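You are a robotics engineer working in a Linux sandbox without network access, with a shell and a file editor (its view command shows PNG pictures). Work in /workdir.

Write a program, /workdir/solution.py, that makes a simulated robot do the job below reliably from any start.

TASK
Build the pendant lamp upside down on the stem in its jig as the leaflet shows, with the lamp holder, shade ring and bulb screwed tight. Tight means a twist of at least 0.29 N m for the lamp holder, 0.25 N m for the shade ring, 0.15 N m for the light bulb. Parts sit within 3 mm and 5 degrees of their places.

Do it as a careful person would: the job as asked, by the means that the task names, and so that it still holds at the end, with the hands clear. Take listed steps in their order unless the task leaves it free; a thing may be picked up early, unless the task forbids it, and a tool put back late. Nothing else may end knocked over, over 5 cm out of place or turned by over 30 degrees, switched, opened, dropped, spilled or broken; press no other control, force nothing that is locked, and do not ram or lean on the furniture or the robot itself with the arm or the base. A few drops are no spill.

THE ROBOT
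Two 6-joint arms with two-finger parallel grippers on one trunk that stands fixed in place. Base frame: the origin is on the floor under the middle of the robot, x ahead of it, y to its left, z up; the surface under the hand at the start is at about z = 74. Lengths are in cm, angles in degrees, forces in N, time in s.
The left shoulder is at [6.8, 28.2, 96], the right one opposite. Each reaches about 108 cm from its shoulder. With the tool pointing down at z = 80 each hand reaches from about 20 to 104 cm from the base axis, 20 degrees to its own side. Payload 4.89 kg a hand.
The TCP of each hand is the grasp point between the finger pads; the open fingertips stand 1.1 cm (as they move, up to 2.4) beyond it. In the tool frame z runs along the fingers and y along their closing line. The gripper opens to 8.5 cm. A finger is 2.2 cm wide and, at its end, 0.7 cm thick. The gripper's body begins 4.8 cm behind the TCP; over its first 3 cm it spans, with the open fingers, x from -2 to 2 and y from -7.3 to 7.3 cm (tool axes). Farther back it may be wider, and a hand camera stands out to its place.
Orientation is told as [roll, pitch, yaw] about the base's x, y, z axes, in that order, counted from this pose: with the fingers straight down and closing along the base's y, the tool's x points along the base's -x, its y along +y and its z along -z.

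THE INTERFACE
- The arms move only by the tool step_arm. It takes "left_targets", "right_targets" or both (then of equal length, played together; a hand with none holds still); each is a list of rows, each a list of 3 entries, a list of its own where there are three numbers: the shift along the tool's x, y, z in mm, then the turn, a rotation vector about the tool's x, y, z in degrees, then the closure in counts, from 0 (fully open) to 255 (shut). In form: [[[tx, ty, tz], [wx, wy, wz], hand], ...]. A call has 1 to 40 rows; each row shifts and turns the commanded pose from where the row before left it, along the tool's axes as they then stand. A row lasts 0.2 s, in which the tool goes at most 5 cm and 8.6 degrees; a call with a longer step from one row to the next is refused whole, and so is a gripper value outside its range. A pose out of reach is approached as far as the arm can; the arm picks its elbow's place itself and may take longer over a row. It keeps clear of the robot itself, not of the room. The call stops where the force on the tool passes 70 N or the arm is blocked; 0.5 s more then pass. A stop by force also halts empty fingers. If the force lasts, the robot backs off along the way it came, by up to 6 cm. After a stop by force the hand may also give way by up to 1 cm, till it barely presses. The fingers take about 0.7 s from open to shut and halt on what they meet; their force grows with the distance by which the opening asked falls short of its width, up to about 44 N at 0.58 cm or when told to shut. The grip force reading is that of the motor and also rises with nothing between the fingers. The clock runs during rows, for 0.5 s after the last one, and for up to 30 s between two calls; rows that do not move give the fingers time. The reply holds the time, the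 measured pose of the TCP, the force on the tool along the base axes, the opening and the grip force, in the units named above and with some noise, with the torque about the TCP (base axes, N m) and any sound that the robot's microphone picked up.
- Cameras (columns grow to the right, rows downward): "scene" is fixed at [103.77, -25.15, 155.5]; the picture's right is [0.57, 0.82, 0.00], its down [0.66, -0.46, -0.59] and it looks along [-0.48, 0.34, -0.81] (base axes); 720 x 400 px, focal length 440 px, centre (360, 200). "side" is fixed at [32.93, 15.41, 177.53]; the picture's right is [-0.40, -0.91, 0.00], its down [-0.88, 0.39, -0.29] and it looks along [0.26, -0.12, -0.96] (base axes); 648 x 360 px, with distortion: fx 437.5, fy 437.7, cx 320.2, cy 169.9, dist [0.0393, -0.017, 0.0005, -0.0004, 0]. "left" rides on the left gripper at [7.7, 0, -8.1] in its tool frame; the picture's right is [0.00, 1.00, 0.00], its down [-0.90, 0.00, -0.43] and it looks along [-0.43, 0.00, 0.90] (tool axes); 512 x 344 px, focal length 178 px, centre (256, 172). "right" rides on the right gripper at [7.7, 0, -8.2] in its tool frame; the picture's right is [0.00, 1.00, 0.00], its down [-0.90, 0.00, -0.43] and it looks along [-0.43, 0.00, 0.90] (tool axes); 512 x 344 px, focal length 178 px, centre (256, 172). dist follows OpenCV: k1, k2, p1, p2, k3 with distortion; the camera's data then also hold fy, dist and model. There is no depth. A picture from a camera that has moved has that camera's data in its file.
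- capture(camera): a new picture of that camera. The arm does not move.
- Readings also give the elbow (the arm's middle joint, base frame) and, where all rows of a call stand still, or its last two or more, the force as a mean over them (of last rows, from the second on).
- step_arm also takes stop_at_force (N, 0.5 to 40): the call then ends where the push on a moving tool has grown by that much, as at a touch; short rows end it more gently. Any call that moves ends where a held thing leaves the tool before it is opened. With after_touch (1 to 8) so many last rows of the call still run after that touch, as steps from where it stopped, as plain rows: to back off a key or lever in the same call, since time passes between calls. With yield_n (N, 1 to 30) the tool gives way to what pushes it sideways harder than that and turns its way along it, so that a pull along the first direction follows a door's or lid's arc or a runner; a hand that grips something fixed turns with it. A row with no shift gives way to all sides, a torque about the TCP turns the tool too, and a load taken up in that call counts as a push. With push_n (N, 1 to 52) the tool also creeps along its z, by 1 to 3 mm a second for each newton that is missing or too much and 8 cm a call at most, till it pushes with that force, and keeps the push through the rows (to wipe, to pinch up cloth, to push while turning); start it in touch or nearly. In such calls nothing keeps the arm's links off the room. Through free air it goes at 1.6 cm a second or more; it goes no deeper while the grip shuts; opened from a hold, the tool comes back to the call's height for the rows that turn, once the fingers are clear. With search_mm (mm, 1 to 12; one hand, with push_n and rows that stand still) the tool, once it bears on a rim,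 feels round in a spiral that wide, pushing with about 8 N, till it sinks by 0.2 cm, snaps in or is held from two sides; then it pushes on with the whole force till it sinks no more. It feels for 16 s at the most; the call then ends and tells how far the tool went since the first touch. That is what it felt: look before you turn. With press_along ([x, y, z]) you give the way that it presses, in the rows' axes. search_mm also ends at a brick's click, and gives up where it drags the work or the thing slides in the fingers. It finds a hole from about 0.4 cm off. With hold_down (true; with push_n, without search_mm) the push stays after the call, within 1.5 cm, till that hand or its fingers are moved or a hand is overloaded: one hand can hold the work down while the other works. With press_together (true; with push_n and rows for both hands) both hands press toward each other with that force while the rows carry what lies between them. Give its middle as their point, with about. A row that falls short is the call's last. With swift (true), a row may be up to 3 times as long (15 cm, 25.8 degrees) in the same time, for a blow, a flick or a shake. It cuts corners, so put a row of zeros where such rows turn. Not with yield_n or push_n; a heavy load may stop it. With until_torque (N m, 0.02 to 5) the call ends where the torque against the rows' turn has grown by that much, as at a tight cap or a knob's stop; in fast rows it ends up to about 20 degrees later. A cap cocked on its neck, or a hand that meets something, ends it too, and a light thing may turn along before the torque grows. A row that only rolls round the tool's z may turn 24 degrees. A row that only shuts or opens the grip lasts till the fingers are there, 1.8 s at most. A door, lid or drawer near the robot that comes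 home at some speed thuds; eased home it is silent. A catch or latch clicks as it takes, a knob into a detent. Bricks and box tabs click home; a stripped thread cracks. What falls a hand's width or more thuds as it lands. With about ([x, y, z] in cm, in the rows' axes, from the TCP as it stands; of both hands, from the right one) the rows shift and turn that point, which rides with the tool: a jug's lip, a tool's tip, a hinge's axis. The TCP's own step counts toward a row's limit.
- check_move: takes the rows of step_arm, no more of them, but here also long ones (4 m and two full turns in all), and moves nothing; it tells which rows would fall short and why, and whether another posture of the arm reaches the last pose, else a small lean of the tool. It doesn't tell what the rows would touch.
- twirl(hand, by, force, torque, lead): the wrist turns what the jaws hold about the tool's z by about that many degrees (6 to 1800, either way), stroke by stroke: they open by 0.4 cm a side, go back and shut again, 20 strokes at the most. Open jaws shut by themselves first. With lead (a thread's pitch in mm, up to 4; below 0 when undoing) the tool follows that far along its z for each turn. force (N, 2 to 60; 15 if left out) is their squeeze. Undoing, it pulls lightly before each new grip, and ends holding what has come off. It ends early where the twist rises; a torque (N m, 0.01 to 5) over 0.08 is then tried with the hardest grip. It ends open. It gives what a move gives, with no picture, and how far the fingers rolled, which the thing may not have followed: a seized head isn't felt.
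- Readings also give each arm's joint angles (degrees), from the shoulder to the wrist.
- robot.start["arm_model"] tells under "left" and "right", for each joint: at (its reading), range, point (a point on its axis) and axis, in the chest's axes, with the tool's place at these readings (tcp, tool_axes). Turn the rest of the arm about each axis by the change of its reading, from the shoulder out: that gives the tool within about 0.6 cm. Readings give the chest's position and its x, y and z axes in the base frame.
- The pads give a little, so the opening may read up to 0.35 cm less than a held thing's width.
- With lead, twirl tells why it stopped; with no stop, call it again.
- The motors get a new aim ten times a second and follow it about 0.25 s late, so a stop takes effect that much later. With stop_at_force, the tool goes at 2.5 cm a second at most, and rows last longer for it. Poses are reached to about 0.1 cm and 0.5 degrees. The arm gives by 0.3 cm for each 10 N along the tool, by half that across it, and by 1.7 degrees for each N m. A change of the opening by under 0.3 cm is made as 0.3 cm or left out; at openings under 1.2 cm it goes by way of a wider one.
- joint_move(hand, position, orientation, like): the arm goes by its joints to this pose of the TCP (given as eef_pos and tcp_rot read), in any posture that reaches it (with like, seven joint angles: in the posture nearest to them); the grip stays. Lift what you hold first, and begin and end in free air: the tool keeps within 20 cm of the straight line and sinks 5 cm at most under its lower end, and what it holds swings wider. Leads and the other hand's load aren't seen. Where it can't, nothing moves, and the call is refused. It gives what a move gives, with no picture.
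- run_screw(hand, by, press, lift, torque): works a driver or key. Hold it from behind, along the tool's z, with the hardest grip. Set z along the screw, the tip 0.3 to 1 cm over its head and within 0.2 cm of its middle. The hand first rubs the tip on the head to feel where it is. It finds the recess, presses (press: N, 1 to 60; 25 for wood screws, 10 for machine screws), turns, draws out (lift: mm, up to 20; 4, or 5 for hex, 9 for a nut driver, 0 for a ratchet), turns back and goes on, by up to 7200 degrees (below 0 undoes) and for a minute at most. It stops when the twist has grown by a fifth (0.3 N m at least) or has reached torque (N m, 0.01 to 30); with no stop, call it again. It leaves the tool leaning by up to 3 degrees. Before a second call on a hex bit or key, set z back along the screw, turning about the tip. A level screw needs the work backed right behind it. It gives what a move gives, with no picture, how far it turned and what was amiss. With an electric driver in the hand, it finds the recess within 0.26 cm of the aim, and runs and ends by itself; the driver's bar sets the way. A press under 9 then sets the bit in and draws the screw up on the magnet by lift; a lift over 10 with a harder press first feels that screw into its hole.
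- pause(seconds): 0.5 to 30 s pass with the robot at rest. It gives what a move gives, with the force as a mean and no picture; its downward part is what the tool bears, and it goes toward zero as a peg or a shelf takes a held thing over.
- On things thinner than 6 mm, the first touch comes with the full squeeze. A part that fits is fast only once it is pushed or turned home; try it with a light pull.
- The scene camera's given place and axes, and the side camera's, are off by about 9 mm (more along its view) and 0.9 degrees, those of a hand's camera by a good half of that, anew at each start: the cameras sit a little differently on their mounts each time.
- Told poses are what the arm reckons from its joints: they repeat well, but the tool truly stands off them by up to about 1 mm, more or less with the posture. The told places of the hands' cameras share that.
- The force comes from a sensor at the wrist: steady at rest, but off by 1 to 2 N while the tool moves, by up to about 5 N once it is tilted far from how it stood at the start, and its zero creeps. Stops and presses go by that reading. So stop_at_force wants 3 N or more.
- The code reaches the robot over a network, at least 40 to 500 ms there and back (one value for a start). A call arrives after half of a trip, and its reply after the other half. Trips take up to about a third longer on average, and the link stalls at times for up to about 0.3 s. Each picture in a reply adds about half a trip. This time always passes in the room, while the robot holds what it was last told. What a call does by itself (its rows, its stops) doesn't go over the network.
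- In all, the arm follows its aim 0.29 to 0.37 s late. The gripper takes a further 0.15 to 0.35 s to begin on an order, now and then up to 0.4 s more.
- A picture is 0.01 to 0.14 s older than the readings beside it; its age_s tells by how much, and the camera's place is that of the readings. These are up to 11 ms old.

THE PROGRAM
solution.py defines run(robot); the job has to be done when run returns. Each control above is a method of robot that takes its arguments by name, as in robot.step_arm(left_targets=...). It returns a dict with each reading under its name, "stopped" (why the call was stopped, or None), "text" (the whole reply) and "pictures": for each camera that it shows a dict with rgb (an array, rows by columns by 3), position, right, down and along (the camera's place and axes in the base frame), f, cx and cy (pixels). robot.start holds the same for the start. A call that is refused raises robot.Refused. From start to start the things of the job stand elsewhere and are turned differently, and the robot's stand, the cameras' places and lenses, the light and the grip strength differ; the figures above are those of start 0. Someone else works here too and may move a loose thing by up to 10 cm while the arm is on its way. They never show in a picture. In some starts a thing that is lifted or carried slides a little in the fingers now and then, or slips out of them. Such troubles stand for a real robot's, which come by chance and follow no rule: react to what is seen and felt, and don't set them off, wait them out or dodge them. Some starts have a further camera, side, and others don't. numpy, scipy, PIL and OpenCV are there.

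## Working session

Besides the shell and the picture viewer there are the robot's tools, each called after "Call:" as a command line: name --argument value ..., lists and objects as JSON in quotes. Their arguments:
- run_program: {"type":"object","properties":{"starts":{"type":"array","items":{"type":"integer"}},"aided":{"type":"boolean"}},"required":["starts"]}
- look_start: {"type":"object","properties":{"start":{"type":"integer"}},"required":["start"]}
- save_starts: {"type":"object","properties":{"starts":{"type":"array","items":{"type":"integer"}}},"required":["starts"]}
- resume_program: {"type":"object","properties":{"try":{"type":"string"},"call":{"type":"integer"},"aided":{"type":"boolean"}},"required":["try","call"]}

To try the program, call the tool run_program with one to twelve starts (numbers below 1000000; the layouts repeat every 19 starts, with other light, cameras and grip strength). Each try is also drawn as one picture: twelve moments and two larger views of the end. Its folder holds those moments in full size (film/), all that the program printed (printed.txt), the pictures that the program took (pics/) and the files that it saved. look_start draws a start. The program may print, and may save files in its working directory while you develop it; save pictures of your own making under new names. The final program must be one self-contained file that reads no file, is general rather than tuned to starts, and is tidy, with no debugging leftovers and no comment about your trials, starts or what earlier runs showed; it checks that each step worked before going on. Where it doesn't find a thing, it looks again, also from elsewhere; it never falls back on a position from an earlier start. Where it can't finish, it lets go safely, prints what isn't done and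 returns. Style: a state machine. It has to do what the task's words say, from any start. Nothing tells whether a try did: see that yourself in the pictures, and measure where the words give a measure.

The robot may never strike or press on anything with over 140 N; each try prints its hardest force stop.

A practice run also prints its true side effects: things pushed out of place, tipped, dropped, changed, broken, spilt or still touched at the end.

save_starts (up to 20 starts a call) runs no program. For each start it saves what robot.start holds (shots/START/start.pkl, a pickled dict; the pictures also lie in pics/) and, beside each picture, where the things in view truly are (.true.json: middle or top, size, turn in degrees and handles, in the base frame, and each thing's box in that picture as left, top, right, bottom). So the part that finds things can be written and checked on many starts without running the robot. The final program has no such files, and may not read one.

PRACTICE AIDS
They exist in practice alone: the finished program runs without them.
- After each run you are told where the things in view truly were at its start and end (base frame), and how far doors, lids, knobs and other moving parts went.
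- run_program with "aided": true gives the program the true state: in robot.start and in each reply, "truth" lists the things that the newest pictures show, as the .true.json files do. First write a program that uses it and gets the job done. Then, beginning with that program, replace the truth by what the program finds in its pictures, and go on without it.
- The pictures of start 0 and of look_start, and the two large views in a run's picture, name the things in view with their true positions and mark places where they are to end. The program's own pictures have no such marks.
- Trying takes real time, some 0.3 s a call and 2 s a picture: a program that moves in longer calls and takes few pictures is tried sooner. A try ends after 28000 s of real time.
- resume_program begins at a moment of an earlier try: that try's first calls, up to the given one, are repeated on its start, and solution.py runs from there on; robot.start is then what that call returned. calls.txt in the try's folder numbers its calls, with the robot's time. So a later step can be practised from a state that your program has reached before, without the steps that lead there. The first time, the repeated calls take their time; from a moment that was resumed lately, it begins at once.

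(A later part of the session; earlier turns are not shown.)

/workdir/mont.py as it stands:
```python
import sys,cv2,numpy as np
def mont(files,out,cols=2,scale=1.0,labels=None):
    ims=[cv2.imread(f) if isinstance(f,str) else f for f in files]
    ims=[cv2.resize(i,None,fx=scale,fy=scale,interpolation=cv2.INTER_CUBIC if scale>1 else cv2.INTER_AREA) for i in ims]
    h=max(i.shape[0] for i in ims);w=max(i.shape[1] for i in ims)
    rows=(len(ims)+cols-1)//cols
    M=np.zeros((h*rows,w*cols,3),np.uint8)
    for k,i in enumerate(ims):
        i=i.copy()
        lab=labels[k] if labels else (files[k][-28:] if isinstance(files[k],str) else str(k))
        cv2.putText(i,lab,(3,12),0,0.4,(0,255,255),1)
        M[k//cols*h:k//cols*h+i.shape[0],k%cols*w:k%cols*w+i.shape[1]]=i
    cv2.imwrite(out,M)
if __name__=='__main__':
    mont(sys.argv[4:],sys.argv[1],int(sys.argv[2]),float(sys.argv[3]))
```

```bash
cd /workdir && cat src/f_job.py
```

```text
# ------------------------------------------------------------- state machine

class State(Enum):
    CALIBRATE = auto()  # find the jig, and learn from it how the cameras sit on the hands
    SURVEY = auto()     # look over the whole table
    SEARCH = auto()     # look closely for the parts whose places are not known
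    CHOOSE = auto()     # decide which part goes where next, and in which grasp
    PICK = auto()
    PUT_DOWN = auto()   # set the part on a bare spot of the table, to take it again in a better way
    STAND = auto()      # set the bulb upright in its stand
    MOUNT = auto()      # slip the part on to the lamp
    SCREW = auto()
    UNSCREW = auto()
    INSPECT = auto()    # see that the part is where it was put
    RECOVER = auto()
    FINISH = auto()
    DONE = auto()


VANTAGES = ((62, 0), (55, -25), (62, 25))  # x and yaw of the hands for a look over the table
HOVER = 2.0
STROKES = 11    # of the wrist; more than any of the threads takes
PATIENCE = 10   # with troubles, and with picks, in one step of the leaflet


def put_down_tilts(shape):
    return sorted(RESTS[shape] + ON_EDGE.get(shape, ()))


class Job:
    def __init__(self, robot):
        self.robot, self.bench = robot, Bench()
        self.hands = [Hand(robot, 'left'), Hand(robot, 'right')]
        self.hand = self.hands[0]
        self.vantages = itertools.cycle(VANTAGES)
        self.views = []         # the latest views of the whole table
        self.done = 0           # steps of the leaflet
        self.troubles = self.picks = 0
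        self.shunned = []       # poses of the tool from which a pick has failed
        self.unsure = False     # whether what is known of the held part is in doubt
        self.last_seen = None   # the place of the part that was last handled
        self.part = self.grasp = self.destination = None

    def run(self):
        state = State.CALIBRATE
        while state is not State.DONE:
            try:
                state = getattr(self, state.name.lower())()
            except (Trouble, self.robot.Refused) as trouble:
                print(f'{state.name}: {trouble}')
                self.troubles += 1
                if state is State.FINISH:
                    break
                state = State.RECOVER if self.troubles < PATIENCE + 3 else State.FINISH
        missing = [step.shape.name for step in STEPS[self.done:]]
        print('Not built in: ' + ', '.join(missing) if missing else 'The lamp is built.')

    @property
    def step(self):
        return STEPS[self.done]

    def on_stem(self, height):
        """The present step's part on the lamp, with its foot at this height."""
        return Body(self.step.shape, Pose(self.hand.jig.p + height * Z))

    def height(self):
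        """That of the held part's foot over the table."""
        return self.hand.held.pose.p[2] - self.hand.jig.p[2]

    def is_threaded_on(self, body):
        """Whether the body sits on the lamp as the present step's part does once it has been slipped on."""
        foot = body.middle - body.shape.middle - self.bench.jig.pose.p
        upright = body.tilt < 8 or body.shape in REVERSIBLE and body.tilt > 172
        return (body.shape is self.step.shape and upright and norm(foot[:2]) < 0.45
                and self.step.seat - 0.5 < foot[2] < self.step.lands + 0.3)

    def nearest_hands(self, point):
        return sorted(self.hands, key=lambda hand: -hand.sign * point[1])

    # ---- moving

    def travel(self, hand, goal):
        self.make_way(hand)
        pace = 1.5 if hand.load else 4
        hand.go(*self.bench.route(hand, goal, 0.95 * pace), pace=pace)

    def make_way(self, hand):
        for other in self.hands:
            if other is not hand:
                self.park(other)

    def park(self, hand):
        home = Pose((52, 46 * hand.sign, self.bench.table + 34), attitude(0))
        if not hand.aim.near(home, 1, 10):
            hand.go(*self.bench.route(hand, home, 3.8))

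    def bring(self, tilt, spot, hover, yaw, useful=None):
        """Brings the load over a spot and lines it up by sight; returns the pose of the tool that sets it down."""
        hand, chosen = self.hand, None
        for _ in range(4):
            tools = self.bench.placements(hand, tilt, spot, yaw_of(chosen) if chosen else yaw, 20 if chosen else 100)
            if useful and not chosen:
                tools = (tool for tool in tools if useful(Body(hand.load.shape, tool @ hand.load.pose)))
            tool = next((tool for tool in itertools.islice(tools, 6)
                         if hand.reaches(tool.shifted(hover * Z), tool, tool.backed(STANDOFF))), None)
            if tool is None:
                return None
            if chosen is None:
                self.travel(hand, tool.shifted(hover * Z))
            else:
                hand.go(tool.shifted(hover * Z), pace=1)
                if tool.near(chosen, 0.25, 3):
                    break
            chosen = tool
            self.weigh_up_load()
        return tool

    def insert(self, foot, depth, yaw):
        """Lets the upright load down to the foot, on to a stem or into a hole that begins at this depth over it."""
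        hand, name = self.hand, self.hand.load.shape.name
        for attempt in range(3):
            hover = depth + HOVER + attempt
            tool = self.bring(0, foot, hover, yaw)
            if tool is None:
                raise Trouble(f'there is no room to put the {name} in its place')
            hand.go(tool.shifted((depth + 0.5) * Z), pace=0.8, within=0.04)
            touched = hand.feel(tool.shifted(-0.7 * Z), 4, 0.15)
            if hand.held.pose.p[2] > foot[2] + 0.15:
                hand.press([hand.aim] * 3, 5, search_mm=3 + attempt)
            if touched and hand.held.pose.p[2] < foot[2] + 0.24:
                return
            if hand.feel(hand.aim.at_height(tool.p[2] + hover), 15, 0.4):
                hand.release()
                break
        raise Trouble(f'the {name} does not go into its place')

    def regrip(self, yaw):
        """Lets go of the part on its thread and takes it again, square to the stem and with the wrist at this yaw."""
        hand, hold = self.hand, holds(self.step.shape)[0]
        tool = Pose(self.on_stem(self.height()).pose.p, attitude(yaw)).backed(hold.load.pose.p[2])
        hand.release()
        hand.go(Pose(tool.p, attitude(yaw_of(hand.aim))), pace=1)
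        hand.play(between(hand.aim, tool, 1, 20))
        hand.take(tool, hold)

    def let_go(self, placed):
        """Leaves the load, which should now be as placed tells."""
        self.hand.release()
        self.hand.go(self.hand.aim.backed(STANDOFF), pace=1.5)
        self.part, self.last_seen = placed, placed.middle
        if self.unsure:
            return State.SURVEY
        self.bench.add(placed)
        return State.INSPECT

    def lay_off(self, hand):
        """Lets the load down on whatever is under it."""
        hand.feel(hand.aim.shifted((self.bench.table - hand.held.skin[:, 2].min() - 1) * Z), 4, 0.3)
        self.last_seen = hand.release().middle
        hand.go(hand.aim.backed(STANDOFF), pace=1.5)

    # ---- looking

    def overview(self):
        (x, yaw), self.views = next(self.vantages), []
        for hand in sorted(self.hands, key=lambda hand: hand is not self.hand):
            for y in (36, 12) if hand.aim.p[1] * hand.sign > 24 else (12, 36):
                self.travel(hand, Pose((x, y * hand.sign, self.bench.table + 34), attitude(yaw * hand.sign)))
                hand.grip(WIDE)
                self.views.append(hand.look())

    def walk_round(self, spot, *skipped):
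        """Close views of a spot from up to three sides; the skipped bodies may hide it."""
        hand, bench, views = self.nearest_hands(spot)[0], self.bench, []
        self.make_way(hand)
        for yaws in ((-90, -120, -55), (0, -30, 30), (90, 120, 55)):
            for away, pitch, yaw in itertools.product((19, 23, 28), (-12, 8, -32), yaws):
                goal = looking_at(spot, yaw, pitch, away)
                eye = goal(MOUNT.p)
                hidden = any(b.hit(eye, unit(spot - eye)[None])[0] < away - 2.5 for b in bench.others(*skipped))
                if not hidden and bench.room(hand.hull(goal, WIDE), bench.others()) > 1.5 and hand.reaches(goal):
                    self.travel(hand, goal)
                    hand.grip(WIDE)
                    views.append(hand.look())
                    break
        return views

    def track_down(self, shape):
        """A part of this shape, wherever and however it lies."""
        bench, views, visited = self.bench, list(self.views), []
        lamp = self.on_stem(self.step.seat).middle
        hint = lamp if self.last_seen is None else self.last_seen
        guesses = [self.on_stem(self.step.lands), self.on_stem(self.step.seat)] if shape is self.step.shape else []
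        guesses += [Body(BULB, bench.stand.pose.shifted(BULB_IN_STAND * Z))] if shape is BULB and bench.stand else []
        for _ in range(6):
            spots = sorted(stray_colour(views, shape, bench.others(), bench.table), key=lambda s: norm((s - hint)[:2]))
            spots = spots[:2] + [lamp, np.r_[hint[:2], bench.table + 2]] + spots[2:]
            spot = next((spot for spot in spots if all(norm(spot - old) > 2 for old in visited)), None)
            if spot is None:
                break
            close = self.walk_round(spot)
            body = find_near(close, shape, spot, bench.others(), guesses) if len(close) > 1 else None
            if body:
                return rested(close, body, bench.others(), bench.table)
            views, visited = views + close, visited + [spot]
        return None

    def realign(self, views):
        """Moves the grasp with the part, as close views show it."""
        bench, part, others = self.bench, self.part, self.bench.others(self.part)
        across = np.arange(-1.2, 1.21, 0.15)
        guesses = (best_shift(views, part, others, grid(across, across, [0]), cue) for cue in (contrast, evidence))
        found = plainest(views, [settle(views, guess, others, NEARLY_FLAT) for guess in guesses], others)
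        if not borne_out(views[-1:], found, others):
            raise Trouble(f'the {part.shape.name} is no longer where it was')
        found = rested(views, found, others, bench.table)
        tool = self.grasp.tool.turned(swing(part.pose.axis, found.pose.axis), part.middle)
        tool, part.pose = tool.shifted(found.middle - part.middle), found.pose
        self.grasp = bench.fitted(self.hand, part, self.grasp.hold, tool, others, 5)
        return self.grasp

    def weigh_up_load(self):
        hand = self.hand
        view = hand.look()
        hand.load = Body(hand.load.shape, view.tool.inverse() @ in_fingers(view, hand.held, self.bench.built).pose)

    # ---- deciding

    def missing(self):
        shapes = [step.shape for step in STEPS[self.done:]]
        for body in self.bench.loose:
            shapes.remove(body.shape)
        return shapes

    def errands(self):
        """The parts to take next, each with whether it is to be built in."""
        bench, centre = self.bench, self.bench.jig.pose.p
        loose = sorted(bench.loose, key=lambda body: norm((body.middle - centre)[:2]))
        if self.step.shape is SHADE and self.picks < PATIENCE - 4:
            # The shade will overhang the table, so what is hard to take beside it is seen to first.
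            for body in loose:
                if body.shape is BULB and body.tilt > 35:
                    yield body, False
                elif body.shape in (WASHER, RING) and norm(body.middle - centre) < 20:
                    grasps = bench.grasps(self.hand, body, holds(body.shape)[:1], more=[self.on_stem(self.step.seat)])
                    if not any(grasp.cost < 3 for grasp in grasps):
                        yield body, False
        yield from ((body, True) for body in loose if body.shape is self.step.shape)

    def purposes(self, part, building):
        """Where the part may go, the most useful first: the state that takes it there, the holds and the hand."""
        hands = self.nearest_hands(part.middle)
        if building:
            state = State.SCREW if self.is_threaded_on(part) else State.MOUNT
            yield from ((state, holds(part.shape), hand) for hand in hands)
        if part.shape is BULB and self.bench.stand:
            yield State.STAND, holds(BULB, 0), self.nearest_hands(self.bench.stand.middle)[0]
        for tilt, hand in itertools.product(put_down_tilts(part.shape), hands):
            yield State.PUT_DOWN, holds(part.shape, tilt), hand

    def plan_grasp(self, hand, part, choice, extra):
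        """The best grasp that the hand reaches, unless it costs over extra more than the best hold does in the open."""
        refused = []
        for grasp in self.bench.grasps(hand, part, choice):
            if len(refused) == 8 or grasp.cost > choice[0].cost + extra:
                break
            if not any(grasp.tool.near(tool, 1.5, 25) for tool in self.shunned + refused):
                self.make_way(hand)
                if hand.reaches(grasp.tool.backed(STANDOFF), grasp.tool):
                    return grasp
                refused.append(grasp.tool)
        return None

    def leads_on(self, body):
        """Whether a part that is put down like this can then be taken so as to come nearer to upright."""
        hand = self.nearest_hands(self.bench.stand.middle)[0] if body.shape is BULB and self.bench.stand else self.hand
        better = [tilt for tilt in {0, *put_down_tilts(body.shape)} if tilt < body.tilt - 10]
        if not better or round(body.tilt) in ON_EDGE.get(body.shape, ()):
            return True
        choices = ([hold for hold in holds(body.shape, tilt) if hold.cost < 3] for tilt in better)
        return hand.sign * body.middle[1] > -8 and any(
            grasp.cost < 3.5 for choice in choices for grasp in self.bench.grasps(hand, body, choice, (0, 180)))

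    def complete(self):
        print(f'The {self.step.shape.name} is in its place.')
        self.bench.loose.remove(self.part)
        self.bench.built.append(self.on_stem(self.step.seat))
        self.done, self.troubles, self.picks, self.shunned = self.done + 1, 0, 0, []
        return State.CHOOSE

    # ---- the states

    def calibrate(self):
        bench = self.bench
        self.overview()
        turns = [turn(Z * a) for a in (0, -12, 12)]
        pairs = (self.views[:2], self.views[2:])
        jigs = (find_on_table(pair, JIG, turns, [], bench.table, spread=(1, 1, 1, 0.1, 0.1, 5)) for pair in pairs)
        jig = next(filter(None, jigs), None)
        if jig is None:
            raise Trouble('the jig is not to be seen')
        for hand in self.hands[::-1]:
            goals = [looking_at(jig.pose(2.5 * Z), *way) for way in
                     ((0, 0, 21), (-75, -22, 23), (-75, 12, 20), (0, 15, 21), (75, 12, 20), (75, -22, 23))]
            self.travel(hand, goals[0])
            views = []
            for goal in goals:
                hand.go(goal)
                views.append(hand.look())
            hand.jig = calibrate_camera(hand, views, jig)
        bench.jig = Body(JIG, Pose(np.mean([hand.jig.p for hand in self.hands], 0), self.hand.jig.R))
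        bench.table = bench.jig.pose.p[2]
        for shape in sorted(self.missing(), key=lambda shape: (shape is BULB, -shape.reach)):
            turns = [turn(Z * a) @ turn(Y * RESTS[shape][0]) for a in (range(0, 360, 24) if shape is BULB else [0])]
            body = find_on_table(self.views, shape, turns, bench.others(), bench.table, (0, 0.7) if shape is WASHER else (0,))
            if body:
                bench.add(rested(self.views, body, bench.others(), bench.table))
        self.find_fixtures()
        return State.SEARCH if bench.stand and bench.rails else State.SURVEY

    def find_fixtures(self):
        bench, turns = self.bench, [self.bench.jig.pose.R]
        bench.stand = bench.stand or find_on_table(self.views, STAND, turns, bench.others(), bench.table, spread=FLAT)
        bench.rails = bench.rails or find_on_table(self.views, RAILS, turns, bench.others(), bench.table, spread=FLAT)

    def survey(self):
        bench, self.unsure = self.bench, False
        self.overview()
        bench.loose = [body for body in bench.loose if borne_out(self.views, body, bench.others(body))]
        if bench.stand and not borne_out(self.views, bench.stand, bench.others(bench.stand)):
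            bench.stand = None
        self.find_fixtures()
        return State.SEARCH

    def search(self):
        for shape in self.missing():
            body = self.track_down(shape)
            if body:
                self.bench.add(body)
            elif self.troubles < 3:
                raise Trouble(f'the {shape.name} is not to be found')
        return State.CHOOSE

    def choose(self):
        if self.done == len(STEPS) or max(self.troubles, self.picks) >= PATIENCE:
            return State.FINISH
        for self.part, building in self.errands():
            if building and not self.step.pitch and self.is_threaded_on(self.part):
                return self.complete()
            ways = itertools.product((7, math.inf), self.purposes(self.part, building))
            for extra, (self.destination, choice, hand) in ways:
                self.grasp = self.plan_grasp(hand, self.part, choice, extra)
                if self.grasp:
                    self.hand, self.picks = hand, self.picks + 1
                    return State.PICK
        self.bench.loose, self.shunned = [b for b in self.bench.loose if b.shape is not self.step.shape], []
        raise Trouble(f'no way is seen to take the {self.step.shape.name}')

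    def pick(self):
        hand, bench, part = self.hand, self.bench, self.part
        self.last_seen, views = part.middle, []
        self.travel(hand, self.grasp.tool.backed(STANDOFF))
        hand.grip(WIDE)
        try:
            for distance in (3.0, 2.0):
                views.append(hand.look())
                standoff = self.grasp.tool.backed(STANDOFF)
                if not self.realign(views):
                    hand.go(standoff, pace=2)
                    return State.CHOOSE
                hand.grip(self.grasp.opening)
                hand.go(self.grasp.tool.backed(distance), pace=distance - 1)
            tool = self.grasp.tool
            self.shunned.append(tool)
            if hand.feel(tool, 6, 0.3) and norm(hand.measured.p - tool.p) > 0.3:
                raise Trouble(f'the fingers met something on the way to the {part.shape.name}')
            hand.take(tool, self.grasp.hold)
            self.shunned.pop()
        finally:
            if self.grasp:
                bench.loose.remove(part)
        if self.destination is State.SCREW:
            self.grasp = None
            return State.SCREW
        points = np.r_[hand.hull(tool, hand.gap), hand.held.skin]
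        covered = any(bench.room(points + up * Z, bench.others()) < -0.3 for up in (3, 5, 7, 9, 11))
        if hand.feel(tool.backed(STANDOFF) if covered else tool.shifted(2.5 * Z), 12, 0.5):
            hand.go(tool, pace=0.5)
            hand.release()
            self.shunned.append(tool)
            raise Trouble(f'the {part.shape.name} is caught on something')
        self.grasp = None
        self.weigh_up_load()
        return self.destination

    def put_down(self):
        hand, shape = self.hand, self.hand.load.shape
        spots = list(itertools.islice(self.bench.free_spots(hand.held, self.views), 24))
        for useful, tilt in itertools.product((self.leads_on, None), put_down_tilts(shape)):
            R = poise(hand.load, tilt)
            if R is None or ground_clearance(hand.load, hand.gap, R) < -0.7:
                continue
            for spot in spots:
                tool = self.bring(tilt, spot, HOVER, yaw_of(hand.aim), useful)
                if tool:
                    hand.feel(tool.shifted(-0.7 * Z), 3, 0.15)
                    self.unsure |= tilt not in RESTS[shape]
                    return self.let_go(lay(shape, hand.held.pose.R, np.r_[hand.held.middle[:2], self.bench.table]))
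        self.lay_off(hand)
        raise Trouble(f'there is no good place to put the {shape.name} down')

    def stand(self):
        foot = self.bench.stand.pose(BULB_IN_STAND * Z)
        self.insert(foot, STAND.height - BULB_IN_STAND, 0)
        return self.let_go(Body(BULB, Pose(foot)))

    def mount(self):
        step = self.step
        yaw = MAX_YAW if step.pitch else yaw_of(self.hand.aim)
        self.insert(self.on_stem(step.lands).pose.p, step.entry - step.lands, yaw)
        return State.SCREW if step.pitch else self.let_go(self.on_stem(step.seat))

    def screw(self):
        """Turns in long strokes until the thread resists, then in small steps, reading the torque after each."""
        hand, step, stem = self.hand, self.step, self.hand.jig.p
        turned, torques = 0, []
        for _ in range(STROKES):
            while (yaw := yaw_of(hand.aim)) > 8 - MAX_YAW:
                if torques:
                    hand.play([hand.aim.turned(turn(-Z * 2), stem)] * 2)
                    torques = (torques + [hand.torque / step.torque])[-10:]
                    if max(torques[-6:]) < 0.5 and len(torques) > 6:
                        torques = []
                elif hand.press([hand.aim.turned(turn(-Z * a), stem) for a in np.arange(8, yaw + MAX_YAW + 1, 8)],
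                                4, until_torque=0.1):
                    torques = [0]
                turned += yaw - yaw_of(hand.aim)
                if torques and (torques[-1] > 2.3 or torques[-1] > 1.55 and torques[-2] > 1.1 or min(torques) > 1.15):
                    if self.height() > step.seat + 0.3 and turned / 360 * step.pitch < 0.7 * (step.lands - step.seat):
                        raise Trouble(f'the {step.shape.name} jams before it is down')
                    return self.let_go(self.on_stem(step.seat))
            self.regrip(MAX_YAW)
        raise Trouble(f'the {step.shape.name} does not get tight')

    def unscrew(self):
        """Turns the part back until it comes off under a light pull."""
        hand, step, stem = self.hand, self.step, self.hand.jig.p
        for _ in range(STROKES):
            start = hand.aim
            if not hand.feel(start.shifted((step.entry + HOVER - self.height()) * Z), 6, 0.3):
                return State.RECOVER
            hand.go(hand.aim.shifted(-0.2 * Z), pace=0.3)
            self.regrip(-MAX_YAW)
            hand.play([hand.aim.turned(turn(Z * a), stem).shifted(step.pitch * a / 360 * Z) for a in range(8, 241, 8)])
        raise Trouble(f'the {step.shape.name} does not come off')

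    def inspect(self):
        part, others = self.part, self.bench.others(self.part)
        self.hand.grip(WIDE)
        if not (borne_out([self.hand.look()], part, others) or borne_out(self.walk_round(part.middle, part), part, others)):
            self.bench.loose.remove(part)
            raise Trouble(f'the {part.shape.name} is not where it was put')
        return self.complete() if self.is_threaded_on(part) else State.CHOOSE

    def recover(self):
        """Gets the hand free, with what it holds put down, and has the table looked over again."""
        hand = self.hand
        if hand.load:
            if self.step.pitch and self.is_threaded_on(hand.held):
                return State.UNSCREW
            self.unsure = True
            only_upright = hand.load.shape is BULB and poise(hand.load, RESTS[BULB][0]) is None
            return State.STAND if only_upright and self.bench.stand else State.PUT_DOWN
        if hand.gap > hand.opening + 0.1:
            hand.grip(hand.gap + PLAYS[1])
        if self.grasp and hand.aim.near(self.grasp.tool, STANDOFF - 1, 20):
            hand.go(self.grasp.tool.backed(STANDOFF), pace=1.5)
        self.last_seen = hand.lost if hand.lost is not None else self.last_seen
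        hand.lost = None
        if self.troubles >= PATIENCE:
            return State.FINISH
        return State.SURVEY if self.bench.jig else State.CALIBRATE

    def finish(self):
        for hand in self.hands:
            if hand.load:
                self.lay_off(hand)
        for hand in self.hands:
            self.park(hand)
        return State.DONE


def run(robot):
    Job(robot).run()
```

```bash
cd /workdir && cat dev/debug.py; cat dev/lg.py; ls runs/026_start50; cat runs/026_start50/log.txt | head -120
```

```text
# ---- development logging and fault injection (not part of the program)
import pickle as _pickle, traceback as _tb, time as _time, builtins as _bi
np.set_printoptions(suppress=True, precision=2, linewidth=200)
_INJECT = __INJECT__
_LOG = []; _ST = dict(n=0, t=0, truth=[], state='', dropped={}); _TXT = []; _FINDS = []
def _p(*a): _TXT.append(' '.join(map(str, a)))
def print(*a):
    _p('>>>', *a)
    if 'in its place.' not in str(a[0]): _bi.print(*(str(x)[:90] for x in a))
class _Robot:
    def __init__(s, r):
        s._r = r; s.start = r.start; s.Refused = r.Refused
        s.rng = np.random.default_rng(int(r.start['pictures']['left']['rgb'][:50].sum()) + _INJECT.get('seed', 0))
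    def inject(s, kw):
        J = _ST['job']; h = J.hand; key = h.side + '_targets'
        if not (_ST.get('carry') and h.load and key in kw and len(kw[key]) > 6): return None
        name = h.load.shape.name
        if _ST['dropped'].get(J.done, 0) >= _INJECT.get('times', 1) or _ST['state'] not in _INJECT.get('states', ('mount',)): return None
        if s.rng.random() > _INJECT.get(name, 0): return None
        rows = kw[key]; n = len(rows); k = max(2, min(n - 1, n - int(s.rng.uniform(*_INJECT.get('before', (2, 9))))))
        _ST['dropped'][J.done] = _ST['dropped'].get(J.done, 0) + 1
        wide = max(0, int(255 * (1 - (h.gap + 1.0) / 8.5)))
        s._r.step_arm(**{key: rows[:k] + [[[0, 0, 0], [0, 0, 0], wide]] * 2})
        r = dict(s._r.step_arm(**{key: [[[0, 0, 0], [0, 0, 0], wide]]})); r['stopped'] = 'stopped: the held thing left the tool (injected)'
        _ST['n'] += 1; _p('   INJECTED DROP of', name, 'at', h.held.middle, '->', r[h.side + '_eef_pos'], 'row', k, 'of', n)
        return r
    def __getattr__(s, k):
        f = getattr(s._r, k)
        def call(**kw):
            _ST['n'] += 1; r = (k == 'step_arm' and _INJECT and s.inject(kw)) or f(**kw); _ST['t'] = r.get('time_s', _ST['t']); _ST['truth'] = r.get('truth', [])
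            if k == 'check_move' and 'short' in r['text']: _p('      check:', r['text'][:110])
            if k in ('step_arm', 'pause'):
                h = next((a[:-8] for a in kw if a.endswith('_targets')), _ST.get('h', 'left')); _ST['h'] = h
                opt = {a: b for a, b in kw.items() if not a.endswith('_targets') and a != 'press_along'}
                extra = [l[:260] for l in r['text'].split('\n') if not l.startswith(('left_', 'right_', 'chest', 'time_s', 'left joints', 'right joints')) and 'as much as was asked' not in l and 'grew by the amount' not in l]
                _p('   #%d %.0fs %s n%d %s %s %s F%s T%s g%.2f/%.0f %s %s' % (_ST['n'], _ST['t'], h[0], len(kw.get(h + '_targets', [])), opt or '', r[h + '_eef_pos'], r[h + '_tcp_rot'], r[h + '_ft_force'], r[h + '_ft_torque'], r[h + '_finger_gap'], r[h + '_finger_force'], 'STOP' if r['stopped'] else '', ' | '.join(extra)))
            return r
        return call
def _fmt(b): return 'None' if b is None else '%s mid %s axis %s tilt %.1f m%.2f' % (b.shape.name, b.middle, b.pose.axis, b.tilt, b.match)
def _true(b):
    if b is None: return ''
    c = [t for t in _ST['truth'] if t['name'].split()[-1] == b.shape.name.split()[-1]]
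    if not c: return ''
    t = min(c, key=lambda t: norm(np.array(t['centre']) - b.middle)); return ' ERR %s truetilt %s' % (b.middle - t['centre'], t['tilt'])
def _wrap(cls, name, after, before=None):
    f = getattr(cls, name)
    def g(self, *a, **k):
        if before: before(self, *a, **k)
        r = f(self, *a, **k); after(self, r, *a, **k); return r
    setattr(cls, name, g)
def _pack(b): return (b.shape.name, b.pose.p, b.pose.R)
def _looked(hand, v):
    J = _ST['job']; v.index = len(_LOG); B = J.bench
    _LOG.append(dict(n=_ST['n'], state=_ST['state'], side=hand.side, png=cv2.imencode('.png', v.rgb.astype(np.uint8))[1], f=v.f, tool=(v.tool.p, v.tool.R), gap=hand.gap, mount=(hand.mount.p, hand.mount.R), truth=_ST['truth'], done=J.done,
                     load=hand.load and _pack(hand.load), table=B.table, jig=hand.jig and (hand.jig.p, hand.jig.R),
                     bodies=dict(fixtures=[_pack(b) for b in (B.jig, B.stand, B.rails) if b], loose=[_pack(b) for b in B.loose], built=[_pack(b) for b in B.built])))
    _p('   LOOK %d' % (len(_LOG) - 1))
_wrap(Hand, 'look', _looked)
_wrap(Job, 'travel', lambda J, r, h, g: _ST.update(carry=False), lambda J, h, g: _ST.update(carry=True))
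_wrap(Job, 'weigh_up_load', lambda J, r: _p('   LOAD', J.hand.load.middle, 'moved', J.hand.load.middle - _ST['load'].middle, '%.1f' % angle(J.hand.load.pose.axis, _ST['load'].pose.axis), _true(J.hand.held)), lambda J: _ST.update(load=J.hand.load))
_wrap(Job, 'realign', lambda J, r, v: _p('   REALIGN', _fmt(J.part), _true(J.part), 'grasp', r and '%.1f' % r.cost))
_wrap(Job, 'let_go', lambda J, r, b: None, lambda J, b: _p('   LETGO height %.2f seat %.2f' % (J.height(), J.step.seat)))
_wrap(Job, 'track_down', lambda J, r, s: _p('   TRACKED', _fmt(r), _true(r)))
_find_near, _stray, _borne = find_near, stray_colour, borne_out
def find_near(views, shape, spot, others, guesses=()):
    t0 = _time.process_time(); r = _find_near(views, shape, spot, others, guesses)
    _FINDS.append(dict(views=[v.index for v in views], over=[v.index for v in _ST['job'].views], shape=shape.name, spot=spot, others=[_pack(b) for b in others], guesses=[_pack(b) for b in guesses], found=r and _pack(r)))
    _p('   NEAR', len(_FINDS) - 1, spot, _fmt(r), _true(r), 'cpu %.1f' % (_time.process_time() - t0)); return r
def stray_colour(views, shape, others, table):
    r = _stray(views, shape, others, table); _p('   STRAY', shape.name, *r); return r
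def borne_out(views, body, others):
    r = _borne(views, body, others); f = settle(views, body, others, TIGHT)
    if not r or _ST['state'] == 'inspect': _p('   BORNE', r, len(views), _fmt(f), 'moved', f.middle - body.middle, _true(body))
    return r
def _state(name):
    f = getattr(Job, name)
    def g(J):
        _ST['state'] = name; _ST['job'] = J; _ST['carry'] = False; t0 = _time.process_time()
        _p('== %s (call %d, %.0fs, step %d)' % (name, _ST['n'], _ST['t'], J.done))
        r = f(J)
        if name == 'calibrate':
            for h in J.hands: _p('   jig', h.side, h.jig.p, 'mount', MOUNT.local(h.mount.p))
            for b in J.bench.others(): _p('   found', _fmt(b))
        if name == 'choose' and r is State.PICK:
            G = J.grasp; _p('   ERRAND', J.hand.side, _fmt(J.part), J.destination.name, 'yaw %.0f lean %.0f slant %.0f width %.1f open %.1f cost %.2f/%.2f' % (yaw_of(G.tool), angle(G.tool.axis, -Z), slant(G.hold.load), G.hold.width, G.opening, G.hold.cost, G.cost))
        if _time.process_time() - t0 > 3: _p('   cpu %.1f' % (_time.process_time() - t0))
        return r
    setattr(Job, name, g)
for _s in State:
    if _s is not State.DONE: _state(_s.name.lower())
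_run = run
def run(robot):
    try: _run(_Robot(robot))
    except Exception: _p(_tb.format_exc()); _bi.print(_tb.format_exc()[-600:])
    finally: _pickle.dump((_LOG, _FINDS), open('log.pkl', 'wb')); open('log.txt', 'w').write('\n'.join(_TXT) + '\n')
"""Helpers for the debug logs."""
import pickle,glob,sys,types,numpy as np,cv2
sys.path.insert(0,'/workdir')
from mont import mont
np.set_printoptions(suppress=True,precision=2,linewidth=200)
for f in sorted(glob.glob('/workdir/src/[a-f]_*.py')): exec(compile(open(f).read(),f,'exec'))
SH={s.name:s for s in (SPACER,CUP,HOLDER,WASHER,SHADE,RING,BULB,JIG,STAND,RAILS)}
_L={}
def both(run,st):
    if (run,st) not in _L:
        _L.clear(); d=pickle.load(open('/workdir/runs/%03d_start%d/log.pkl'%(run,st),'rb')); _L[run,st]=d if isinstance(d,tuple) else (d,[])
    return _L[run,st]
def log(run,st): return both(run,st)[0]
def view(e,mount=None):
    h=types.SimpleNamespace(measured=Pose(*e['tool']),gap=e['gap'],mount=Pose(*(mount or e['mount'])),side=e['side'])
    A=e['tool'][1]@MOUNT.R
    return View(dict(f=e['f'],cx=256,cy=172,right=A[:,0],down=A[:,1],along=A[:,2],rgb=e['rgb'] if 'rgb' in e else cv2.imdecode(e['png'],1)),h)
def unpack(t): return t and Body(SH[t[0]],Pose(t[1],t[2]))
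def bodies(e,k): return [Body(SH[n],Pose(p,R)) for n,p,R in e['bodies'][k]]
def held(e): n,p,R=e['load']; return Body(SH[n],Pose(*e['tool'])@Pose(p,R))
def true(e,b):
    c=[t for t in e['truth'] if t['name'].split()[-1]==b.shape.name.split()[-1]]
    return min(c,key=lambda t:norm(np.array(t['centre'])-b.middle)) if c else None
def crop(v,b,others=(),z=4,half=None,marks=True,img=None,at=None):
    c=v.pixels(b.middle if at is None else at); half=half or int(1.15*b.shape.reach*v.f/norm(b.middle-v.camera.p))+4
    z=400/(2*half); M=np.array([[z,0,200-z*c[0]],[0,z,200-z*c[1]]])
    im=cv2.warpAffine((v.rgb if img is None else np.dstack([img*255]*3)).astype(np.uint8),M,(400,400),flags=cv2.INTER_CUBIC)
    if marks:
        l=outline(v,b,others)
        for uv,r in zip(l.uv,l.rim): cv2.circle(im,tuple(np.round((M[:,:2]@uv+M[:,2])*16).astype(int)),16,(255,0,255) if r else (0,255,255),-1,cv2.LINE_AA,4)
    return np.ascontiguousarray(im[...,::-1])
def fake_hand(side):
    h=Hand.__new__(Hand); h.side=side; h.sign=1 if side=='left' else -1; h.load=None; h.gap=WIDE; return h
def fake_bench(e,others):
    b=Bench(); b.table=e['table']; fx={x.shape:x for x in others}
    b.jig,b.stand,b.rails=fx.get(JIG),fx.get(STAND),fx.get(RAILS); b.built=[x for x in others if x.shape not in (JIG,STAND,RAILS)]; return b
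calls.txt
film
film.png
log.pkl
log.txt
pics
printed.txt
solution.py
== calibrate (call 0, 0s, step 0)
   #1 3s r n10  [51.96, -45.97, 107.97] [0.0, 0.0, -0.1] F[-0.3, -0.8, 0.0] T[0.11, -0.03, 0.0] g8.53/0  
   #2 5s l n7  [62.02, 36.03, 108.02] [0.1, 0.0, -0.1] F[0.4, 0.5, -0.8] T[-0.06, 0.06, -0.02] g8.53/0  
   #3 6s l n1  [62.02, 36.03, 108.0] [0.1, 0.1, -0.1] F[0.3, 0.5, -0.7] T[-0.06, 0.05, -0.02] g8.53/0  
   LOOK 0
   #5 9s l n10  [61.98, 11.93, 108.07] [0.1, 0.0, -0.1] F[0.7, 0.0, -0.5] T[-0.01, 0.1, -0.02] g8.53/0  
   #6 10s l n1  [61.98, 11.96, 108.07] [0.1, 0.0, -0.1] F[0.6, 0.3, -0.5] T[-0.04, 0.1, -0.02] g8.53/0  
   LOOK 1
   #8 13s l n13  [51.98, 46.01, 108.0] [0.0, 0.1, -0.1] F[0.8, -0.4, -0.3] T[0.08, 0.1, -0.01] g8.53/0  
   #9 16s r n7  [62.04, -35.95, 107.98] [0.0, 0.0, 0.0] F[-0.2, -0.7, 0.3] T[0.09, -0.04, 0.01] g8.53/0  
   #10 16s r n1  [62.03, -35.97, 107.99] [0.0, 0.0, -0.1] F[0.1, -0.8, 0.4] T[0.11, 0.01, 0.0] g8.53/0  
   LOOK 2
   #12 19s r n10  [61.94, -11.97, 107.94] [0.0, 0.0, -0.1] F[0.0, -0.8, 0.5] T[0.1, -0.01, 0.0] g8.53/0  
   #13 20s r n1  [61.95, -12.0, 107.95] [0.0, 0.0, -0.1] F[0.2, -0.8, 0.8] T[0.11, 0.01, -0.01] g8.53/0  
   LOOK 3
   #15 25s r n11  [60.35, 0.73, 87.11] [0.0, 0.0, -0.1] F[0.2, 0.0, 1.0] T[0.0, 0.03, 0.0] g8.53/0  
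   #16 26s r n2  [60.36, 0.73, 87.13] [0.0, 0.0, -0.1] F[0.0, -0.1, 0.8] T[0.01, 0.0, 0.0] g8.53/0  
   LOOK 4
   #18 30s r n14  [59.96, 7.29, 87.2] [0.2, -22.2, -75.0] F[0.1, -0.7, 0.0] T[0.08, 0.0, 0.02] g8.53/0  
   LOOK 5
   #20 32s r n6  [62.01, -0.36, 86.29] [0.2, 12.1, -74.9] F[0.6, -0.1, 0.5] T[0.01, 0.08, 0.01] g8.53/0  
   LOOK 6
   #22 36s r n13  [63.18, 0.76, 87.12] [-0.3, 15.0, -0.2] F[0.2, -0.3, -0.1] T[0.04, 0.03, -0.02] g8.53/0  
   LOOK 7
   #24 40s r n13  [62.04, 1.8, 86.24] [0.0, 12.0, 74.9] F[0.2, -0.8, -0.1] T[0.11, 0.02, -0.01] g8.53/0  
   LOOK 8
   #26 42s r n6  [59.92, -5.84, 87.25] [-0.3, -22.0, 75.0] F[0.3, -0.4, 1.4] T[-0.01, 0.06, 0.01] g8.53/0  
   LOOK 9
   #28 47s r n20  [51.84, -46.02, 107.98] [0.0, -0.1, 0.0] F[-0.4, -0.5, 0.0] T[0.07, -0.05, 0.0] g8.53/0  
   #29 52s l n20  [60.3, 0.76, 87.14] [0.1, 0.0, -0.1] F[-0.1, 0.2, -0.1] T[-0.03, -0.03, 0.01] g8.53/0  
   #30 53s l n2  [60.3, 0.76, 87.15] [0.1, 0.0, -0.1] F[0.0, 0.0, -0.2] T[0.01, -0.01, 0.01] g8.53/0  
   LOOK 10
   #32 57s l n14  [59.89, 7.3, 87.27] [0.2, -21.9, -75.0] F[2.1, -0.6, 1.3] T[0.18, 0.27, -0.07] g8.53/0  
   LOOK 11
   #34 59s l n6  [61.99, -0.35, 86.28] [0.1, 12.0, -74.8] F[-0.8, 0.6, -1.1] T[-0.05, -0.07, -0.06] g8.53/0  
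   LOOK 12
   #36 63s l n13  [63.22, 0.74, 87.18] [0.0, 14.9, 0.0] F[-0.3, 1.0, -0.8] T[-0.13, -0.01, 0.02] g8.53/0  
   LOOK 13
   #38 66s l n13  [62.02, 1.81, 86.26] [0.0, 11.9, 74.9] F[1.1, 0.2, 0.3] T[0.01, 0.11, -0.01] g8.53/0  
   LOOK 14
   #40 68s l n6  [59.87, -5.87, 87.33] [-0.2, -22.0, 75.0] F[-0.8, 1.1, -1.1] T[-0.08, -0.1, -0.1] g8.53/0  
   #41 70s l n2  [60.03, -5.89, 87.11] [-0.2, -22.0, 75.0] F[-0.8, 0.7, -1.2] T[-0.03, -0.13, -0.1] g8.53/0  
   LOOK 15
   jig left [62.01  0.07 73.99] mount [-0.45  0.42  0.08]
   jig right [62.02 -0.02 74.1 ] mount [-0.01 -0.08  0.11]
   found jig mid [62.02  0.03 77.82] axis [ 0. -0.  1.] tilt 0.0 m1.00
   found bulb stand mid [ 62.58 -29.9   74.92] axis [ 0. -0.  1.] tilt 0.0 m0.70
   found rails mid [ 51.64 -23.49  74.45] axis [ 0. -0.  1.] tilt 0.0 m0.56
   found shade mid [61.84 40.08 75.84] axis [ 0. -0.  1.] tilt 0.0 m0.75
   found lamp holder mid [50.42 17.99 77.04] axis [-0.  0.  1.] tilt 0.0 m0.75
   found cup mid [51.65 -6.29 75.04] axis [ 0. -0.  1.] tilt 0.0 m0.77
   found shade ring mid [ 43.77 -23.71  74.8 ] axis [-0. -0.  1.] tilt 0.0 m0.62
   found washer mid [ 51.55 -19.01  74.96] axis [-0.02 -0.02  1.  ] tilt 1.8 m0.88
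   found washer mid [ 51.96 -27.09  74.93] axis [0. 0. 1.] tilt 0.1 m0.86
   found spacer mid [58.12 19.67 74.94] axis [-0. -0.  1.] tilt 0.0 m0.75
   found bulb mid [ 63.3  -20.67  75.99] axis [-0.95  0.27  0.18] tilt 79.7 m0.65
   cpu 19.4
== search (call 42, 70s, step 0)
== choose (call 42, 70s, step 0)
   ERRAND left spacer mid [58.12 19.67 74.94] axis [-0. -0.  1.] tilt 0.0 m0.75 MOUNT yaw -0 lean 0 slant 0 width 2.4 open 4.6 cost 0.00/0.00
== pick (call 43, 70s, step 0)
   #44 91s l n20  [58.11, 19.72, 85.71] [-0.1, 0.2, 0.0] F[0.3, 0.3, 0.2] T[-0.03, 0.04, -0.02] g8.53/0  
   #45 92s l n1  [58.13, 19.72, 85.67] [-0.1, 0.2, 0.0] F[0.3, 0.5, 0.3] T[-0.07, 0.03, -0.02] g8.53/0  
   LOOK 16
   REALIGN spacer mid [58.07 19.66 74.95] axis [-0.  0.  1.] tilt 0.0 m0.75  ERR [-0.03  0.06  0.05] truetilt 0 grasp 0.0
   #47 94s l n1  [58.13, 19.72, 85.67] [-0.1, 0.2, 0.0] F[0.4, 0.5, 0.1] T[-0.05, 0.06, -0.02] g4.52/0  
   #48 95s l n4  [58.05, 19.7, 79.67] [-0.1, 0.2, 0.0] F[-0.2, 0.5, 0.4] T[-0.06, -0.03, 0.0] g4.52/0  
   LOOK 17
   REALIGN spacer mid [58.07 19.65 74.94] axis [-0. -0.  1.] tilt 0.0 m0.75  ERR [-0.03  0.05  0.04] truetilt 0 grasp 0.0
   #50 96s l n1  [58.05, 19.7, 79.68] [-0.1, 0.2, 0.0] F[0.0, 0.7, 0.4] T[-0.1, -0.02, 0.01] g4.52/0  
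   #51 98s l n3  [58.05, 19.67, 78.7] [-0.1, 0.2, 0.0] F[0.7, 0.3, 0.2] T[-0.03, 0.09, 0.0] g4.52/0  
   #52 100s l n7 {'stop_at_force': 6} [58.04, 19.65, 76.6] [-0.1, 0.2, 0.0] F[-0.2, 0.0, 0.5] T[0.01, -0.03, 0.0] g4.52/0  
   #53 102s l n1  [58.04, 19.66, 76.61] [-0.1, 0.2, 0.0] F[0.0, -0.1, 0.4] T[0.03, 0.0, 0.0] g2.40/27  
   #54 104s l n5 {'stop_at_force': 12} [58.03, 19.66, 79.18] [-0.1, 0.2, 0.0] F[0.8, 0.2, -0.4] T[-0.03, 0.09, -0.02] g2.40/28  
   LOOK 18
   LOAD [-0.03  0.    1.67] moved [-0.  0. -0.] 0.1  ERR [-0.04  0.06  0.01] truetilt 0
== mount (call 55, 104s, step 0)
   #57 110s l n21  [61.99, 0.01, 85.94] [-0.3, 0.6, 0.0] F[0.0, 0.7, -0.1] T[-0.07, 0.0, -0.02] g2.40/29  
   #58 111s l n2  [62.05, 0.09, 86.14] [0.0, 0.3, 0.0] F[0.2, 0.7, -0.7] T[-0.09, 0.02, -0.01] g2.40/28  
   LOOK 19
   LOAD [-0.04  0.    1.67] moved [-0. -0. -0.] 0.1  ERR [0.08 0.09 0.07] truetilt 0
   #61 113s l n2  [62.05, 0.09, 86.13] [0.0, 0.3, 0.0] F[0.1, 0.3, -0.9] T[-0.03, 0.0, -0.01] g2.40/28  
   #62 114s l n3  [62.0, 0.13, 84.62] [0.0, 0.3, 0.0] F[0.6, 0.6, -0.2] T[-0.06, 0.07, -0.01] g2.40/28  
   #63 115s l n2  [62.0, 0.14, 84.63] [0.0, 0.3, 0.0] F[0.6, 0.8, -0.4] T[-0.08, 0.08, -0.01] g2.40/28  
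   #64 116s l n2  [62.01, -0.04, 84.61] [0.0, 0.3, 0.0] F[0.6, 0.4, -0.6] T[-0.04, 0.08, -0.01] g2.40/28  
   #65 119s l n28 {'stop_at_force': 4} [61.98, -0.02, 83.14] [0.0, 0.3, 0.0] F[1.3, 0.2, 0.4] T[-0.01, 0.16, 0.01] g2.40/28 STOP 
   #66 124s l n3 {'push_n': 5, 'search_mm': 3} [62.0, 0.01, 81.21] [-0.1, 0.2, 0.0] F[-0.1, 0.8, 0.5] T[-0.07, -0.02, 0.02] g2.40/28 STOP the left tool went since the first touch: [0.0, 0.02, -1.93] | stopped in row 3 (left hand): it sank and bears again, or is held from two sides; the commanded pose is now the measured one
   LETGO height 4.65 seat 4.60
   #67 125s l n1  [62.0, 0.01, 81.21] [-0.1, 0.2, 0.0] F[-0.1, 0.8, 0.0] T[-0.09, -0.03, 0.01] g3.69/0  
   #68 127s l n7  [61.98, 0.02, 90.19] [-0.1, 0.2, 0.0] F[0.6, 0.3, 0.1] T[-0.04, 0.06, 0.0] g3.69/0  
== inspect (call 68, 127s, step 0)
   #69 129s l n1  [61.98, 0.02, 90.19] [-0.1, 0.2, 0.0] F[0.5, 0.7, -0.5] T[-0.08, 0.06, -0.01] g8.53/0  
   LOOK 20
   BORNE True 1 spacer mid [62.04  0.02 79.49] axis [0. 0. 1.] tilt 0.0 m0.78 moved [ 0.01 -0.05 -0.  ]  ERR [ 0.04  0.17 -0.01] truetilt 0
>>> The spacer is in its place.
== choose (call 70, 129s, step 1)
   #71 135s l n19  [51.94, 46.05, 107.99] [-0.1, -0.1, -0.1] F[0.3, 0.2, -0.3] T[-0.01, 0.04, 0.0] g8.53/0  
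   ERRAND right cup mid [51.65 -6.29 75.04] axis [ 0. -0.  1.] tilt 0.0 m0.77 MOUNT yaw 0 lean 0 slant 0 width 5.8 open 8.0 cost 0.00/0.00
== pick (call 72, 135s, step 1)
   #73 140s r n19  [51.53, -6.3, 85.49] [0.0, -0.1, 0.0] F[0.5, -0.8, 0.8] T[0.1, 0.08, 0.0] g8.53/0  
   #74 141s r n1  [51.53, -6.31, 85.5] [0.0, -0.1, 0.0] F[0.3, -0.8, 0.6] T[0.1, 0.05, 0.0] g8.53/0  
   LOOK 21
   REALIGN cup mid [51.6  -6.36 75.05] axis [-0.  0.  1.] tilt 0.0 m0.77  ERR [-0.   -0.06  0.05] truetilt 0 grasp 0.0
   #76 143s r n1  [51.53, -6.31, 85.49] [0.0, -0.1, 0.0] F[0.2, -0.8, 0.8] T[0.12, 0.03, 0.0] g8.00/0  
   #77 144s r n4  [51.48, -6.37, 79.45] [0.0, -0.1, 0.0] F[0.2, -0.6, 1.1] T[0.08, 0.04, 0.0] g8.00/0  
   LOOK 22
   REALIGN cup mid [51.59 -6.36 75.06] axis [-0.  0.  1.] tilt 0.0 m0.77  ERR [-0.01 -0.06  0.06] truetilt 0 grasp 0.0
   #79 146s r n1  [51.47, -6.37, 79.46] [0.0, -0.1, 0.0] F[0.3, -0.5, 1.3] T[0.07, 0.05, 0.0] g8.00/0  
   #80 147s r n2  [51.48, -6.36, 78.51] [0.0, -0.1, 0.0] F[0.3, -0.2, 0.7] T[0.02, 0.06, 0.0] g8.00/0  
   #81 149s r n7 {'stop_at_force': 6} [51.51, -6.36, 76.48] [0.0, -0.1, 0.0] F[0.6, -0.3, 0.4] T[0.04, 0.08, -0.01] g8.00/0  
   #82 151s r n1  [51.51, -6.37, 76.48] [0.0, -0.1, 0.0] F[0.3, -0.3, 0.6] T[0.03, 0.04, 0.0] g5.64/28  
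   #83 152s r n5 {'stop_at_force': 12} [51.48, -6.39, 78.93] [0.0, -0.1, 0.0] F[0.7, -0.3, -0.7] T[0.04, 0.1, -0.01] g5.64/27  
   LOOK 23
   LOAD [-0.08 -0.    1.42] moved [-0. -0. -0.] 0.0  ERR [0.06 0.01 0.01] truetilt 0
== mount (call 84, 152s, step 1)
   #86 157s r n15  [61.91, -0.03, 86.06] [0.0, -0.1, 0.0] F[0.2, -0.8, -0.1] T[0.11, 0.04, -0.02] g5.64/28  
   LOOK 24
   LOAD [-0.08 -0.    1.42] moved [-0. -0. -0.] 0.0  ERR [-0.01 -0.03  0.04] truetilt 0
   #89 159s r n2  [61.9, -0.04, 86.05] [0.0, -0.1, 0.0] F[0.2, -0.9, 0.0] T[0.12, 0.03, -0.02] g5.64/28  
   #90 160s r n3  [61.91, -0.03, 84.55] [0.0, -0.1, 0.0] F[0.0, 0.0, 0.1] T[0.0, 0.0, 0.0] g5.64/28  
```

```bash
cd /workdir && for s in 50 51 52 53 54 55 56 57; do echo "=== $s"; grep -E "^>>>|LETGO|check:" runs/026_start$s/log.txt | grep -v "in its place" | cut -c1-150; tail -3 runs/026_start$s/log.txt | cut -c1-120; done; cat runs/026_start50/printed.txt
```

```text
=== 50
   LETGO height 4.65 seat 4.60
   LETGO height 6.35 seat 6.40
   LETGO height 6.56 seat 6.70
   LETGO height 9.13 seat 9.05
   LETGO height 0.27 seat 9.45
>>> PICK: the shade is no longer where it was
   LETGO height 9.46 seat 9.45
   LETGO height 9.88 seat 9.78
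   LETGO height 10.19 seat 10.18
   LETGO height 10.61 seat 10.72
>>> The lamp is built.
== finish (call 451, 882s, step 8)
   #452 887s r n17  [52.0, -45.96, 108.18] [-0.1, 0.0, 0.2] F[1.0, -0.6, 0.4] T[0.08, 0.14, -0.03] g8.48/0  
>>> The lamp is built.
=== 51
   LETGO height 4.58 seat 4.60
   LETGO height 6.40 seat 6.40
   LETGO height 6.67 seat 6.70
   LETGO height 9.09 seat 9.05
   LETGO height 0.09 seat 9.45
   LETGO height 9.42 seat 9.45
   LETGO height 9.82 seat 9.78
   LETGO height 10.14 seat 10.18
   LETGO height 10.65 seat 10.72
>>> The lamp is built.
== finish (call 391, 826s, step 8)
   #392 830s r n14  [52.0, -45.97, 108.05] [-0.2, -0.1, 0.0] F[0.8, -0.2, -0.1] T[0.03, 0.11, 0.02] g8.52/0  
>>> The lamp is built.
=== 52
   LETGO height 4.64 seat 4.60
   LETGO height 6.38 seat 6.40
   LETGO height 6.71 seat 6.70
   LETGO height 9.06 seat 9.05
   LETGO height 0.35 seat 9.45
   LETGO height 9.50 seat 9.45
   LETGO height 9.81 seat 9.78
   LETGO height 10.29 seat 10.18
   LETGO height 10.64 seat 10.72
>>> The lamp is built.
   #389 904s r n16  [51.84, -45.94, 108.04] [0.1, 0.1, 0.0] F[0.4, 0.8, 0.1] T[-0.13, 0.08, -0.02] g8.52/0  
   #390 905s r n2  [52.04, -46.04, 107.92] [0.1, 0.1, 0.0] F[0.2, 0.9, 0.2] T[-0.14, 0.04, -0.01] g8.52/0  
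>>> The lamp is built.
=== 53
   LETGO height 4.46 seat 4.60
   LETGO height 6.40 seat 6.40
   LETGO height 6.74 seat 6.70
   LETGO height 9.04 seat 9.05
   LETGO height 0.25 seat 9.45
   LETGO height 9.45 seat 9.45
   LETGO height 9.82 seat 9.78
   LETGO height 10.10 seat 10.18
   LETGO height 10.64 seat 10.72
>>> The lamp is built.
== finish (call 389, 844s, step 8)
   #390 848s r n16  [52.08, -45.98, 108.09] [-0.2, 0.1, 0.2] F[0.4, -0.5, -0.7] T[0.1, 0.06, 0.01] g8.48/0  
>>> The lamp is built.
=== 54
   LETGO height 4.43 seat 4.60
   LETGO height 6.41 seat 6.40
   LETGO height 6.61 seat 6.70
   LETGO height 9.15 seat 9.05
   LETGO height 0.42 seat 9.45
   LETGO height 9.50 seat 9.45
   LETGO height 9.89 seat 9.78
   LETGO height 10.24 seat 10.18
   LETGO height 10.71 seat 10.72
>>> The lamp is built.
== finish (call 407, 874s, step 8)
   #408 879s r n17  [52.13, -46.05, 108.04] [0.0, -0.2, 0.3] F[-1.3, 0.7, -0.5] T[-0.11, -0.19, -0.01] g8.53/0  
>>> The lamp is built.
=== 55
   LETGO height 4.65 seat 4.60
   LETGO height 6.40 seat 6.40
   LETGO height 6.72 seat 6.70
   LETGO height 9.07 seat 9.05
   LETGO height 0.01 seat 9.45
   LETGO height 0.38 seat 9.45
   LETGO height 9.51 seat 9.45
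   LETGO height 9.78 seat 9.78
   LETGO height 10.10 seat 10.18
   LETGO height 10.68 seat 10.72
>>> The lamp is built.
== finish (call 413, 799s, step 8)
   #414 803s r n16  [52.0, -45.96, 108.03] [0.1, -0.1, 0.1] F[-0.3, 0.1, -0.7] T[-0.03, -0.05, -0.02] g8.53/0  
>>> The lamp is built.
=== 56
   LETGO height 4.63 seat 4.60
>>> MOUNT: the cup has slipped out of the fingers
   LETGO height 6.39 seat 6.40
   LETGO height 6.82 seat 6.70
   LETGO height 9.16 seat 9.05
   LETGO height 0.14 seat 9.45
   LETGO height 9.52 seat 9.45
   LETGO height 9.83 seat 9.78
   LETGO height 10.21 seat 10.18
   LETGO height 10.63 seat 10.72
>>> The lamp is built.
== finish (call 433, 936s, step 8)
   #434 940s r n17  [52.09, -45.92, 108.12] [-0.3, 0.1, 0.1] F[0.3, -0.6, 0.3] T[0.09, 0.04, 0.0] g8.47/0  
>>> The lamp is built.
=== 57
   LETGO height 4.61 seat 4.60
   LETGO height 6.41 seat 6.40
   LETGO height 6.81 seat 6.70
   LETGO height 9.08 seat 9.05
   LETGO height 0.42 seat 9.45
   LETGO height 9.45 seat 9.45
   LETGO height 9.80 seat 9.78
   LETGO height 10.18 seat 10.18
   LETGO height 10.59 seat 10.72
>>> The lamp is built.
== finish (call 402, 879s, step 8)
   #403 884s r n18  [51.85, -46.03, 107.96] [-0.1, -0.2, -0.2] F[0.9, 0.1, 0.6] T[-0.02, 0.15, -0.03] g8.51/0  
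>>> The lamp is built.
PICK: the shade is no longer where it was
The lamp is built.
```

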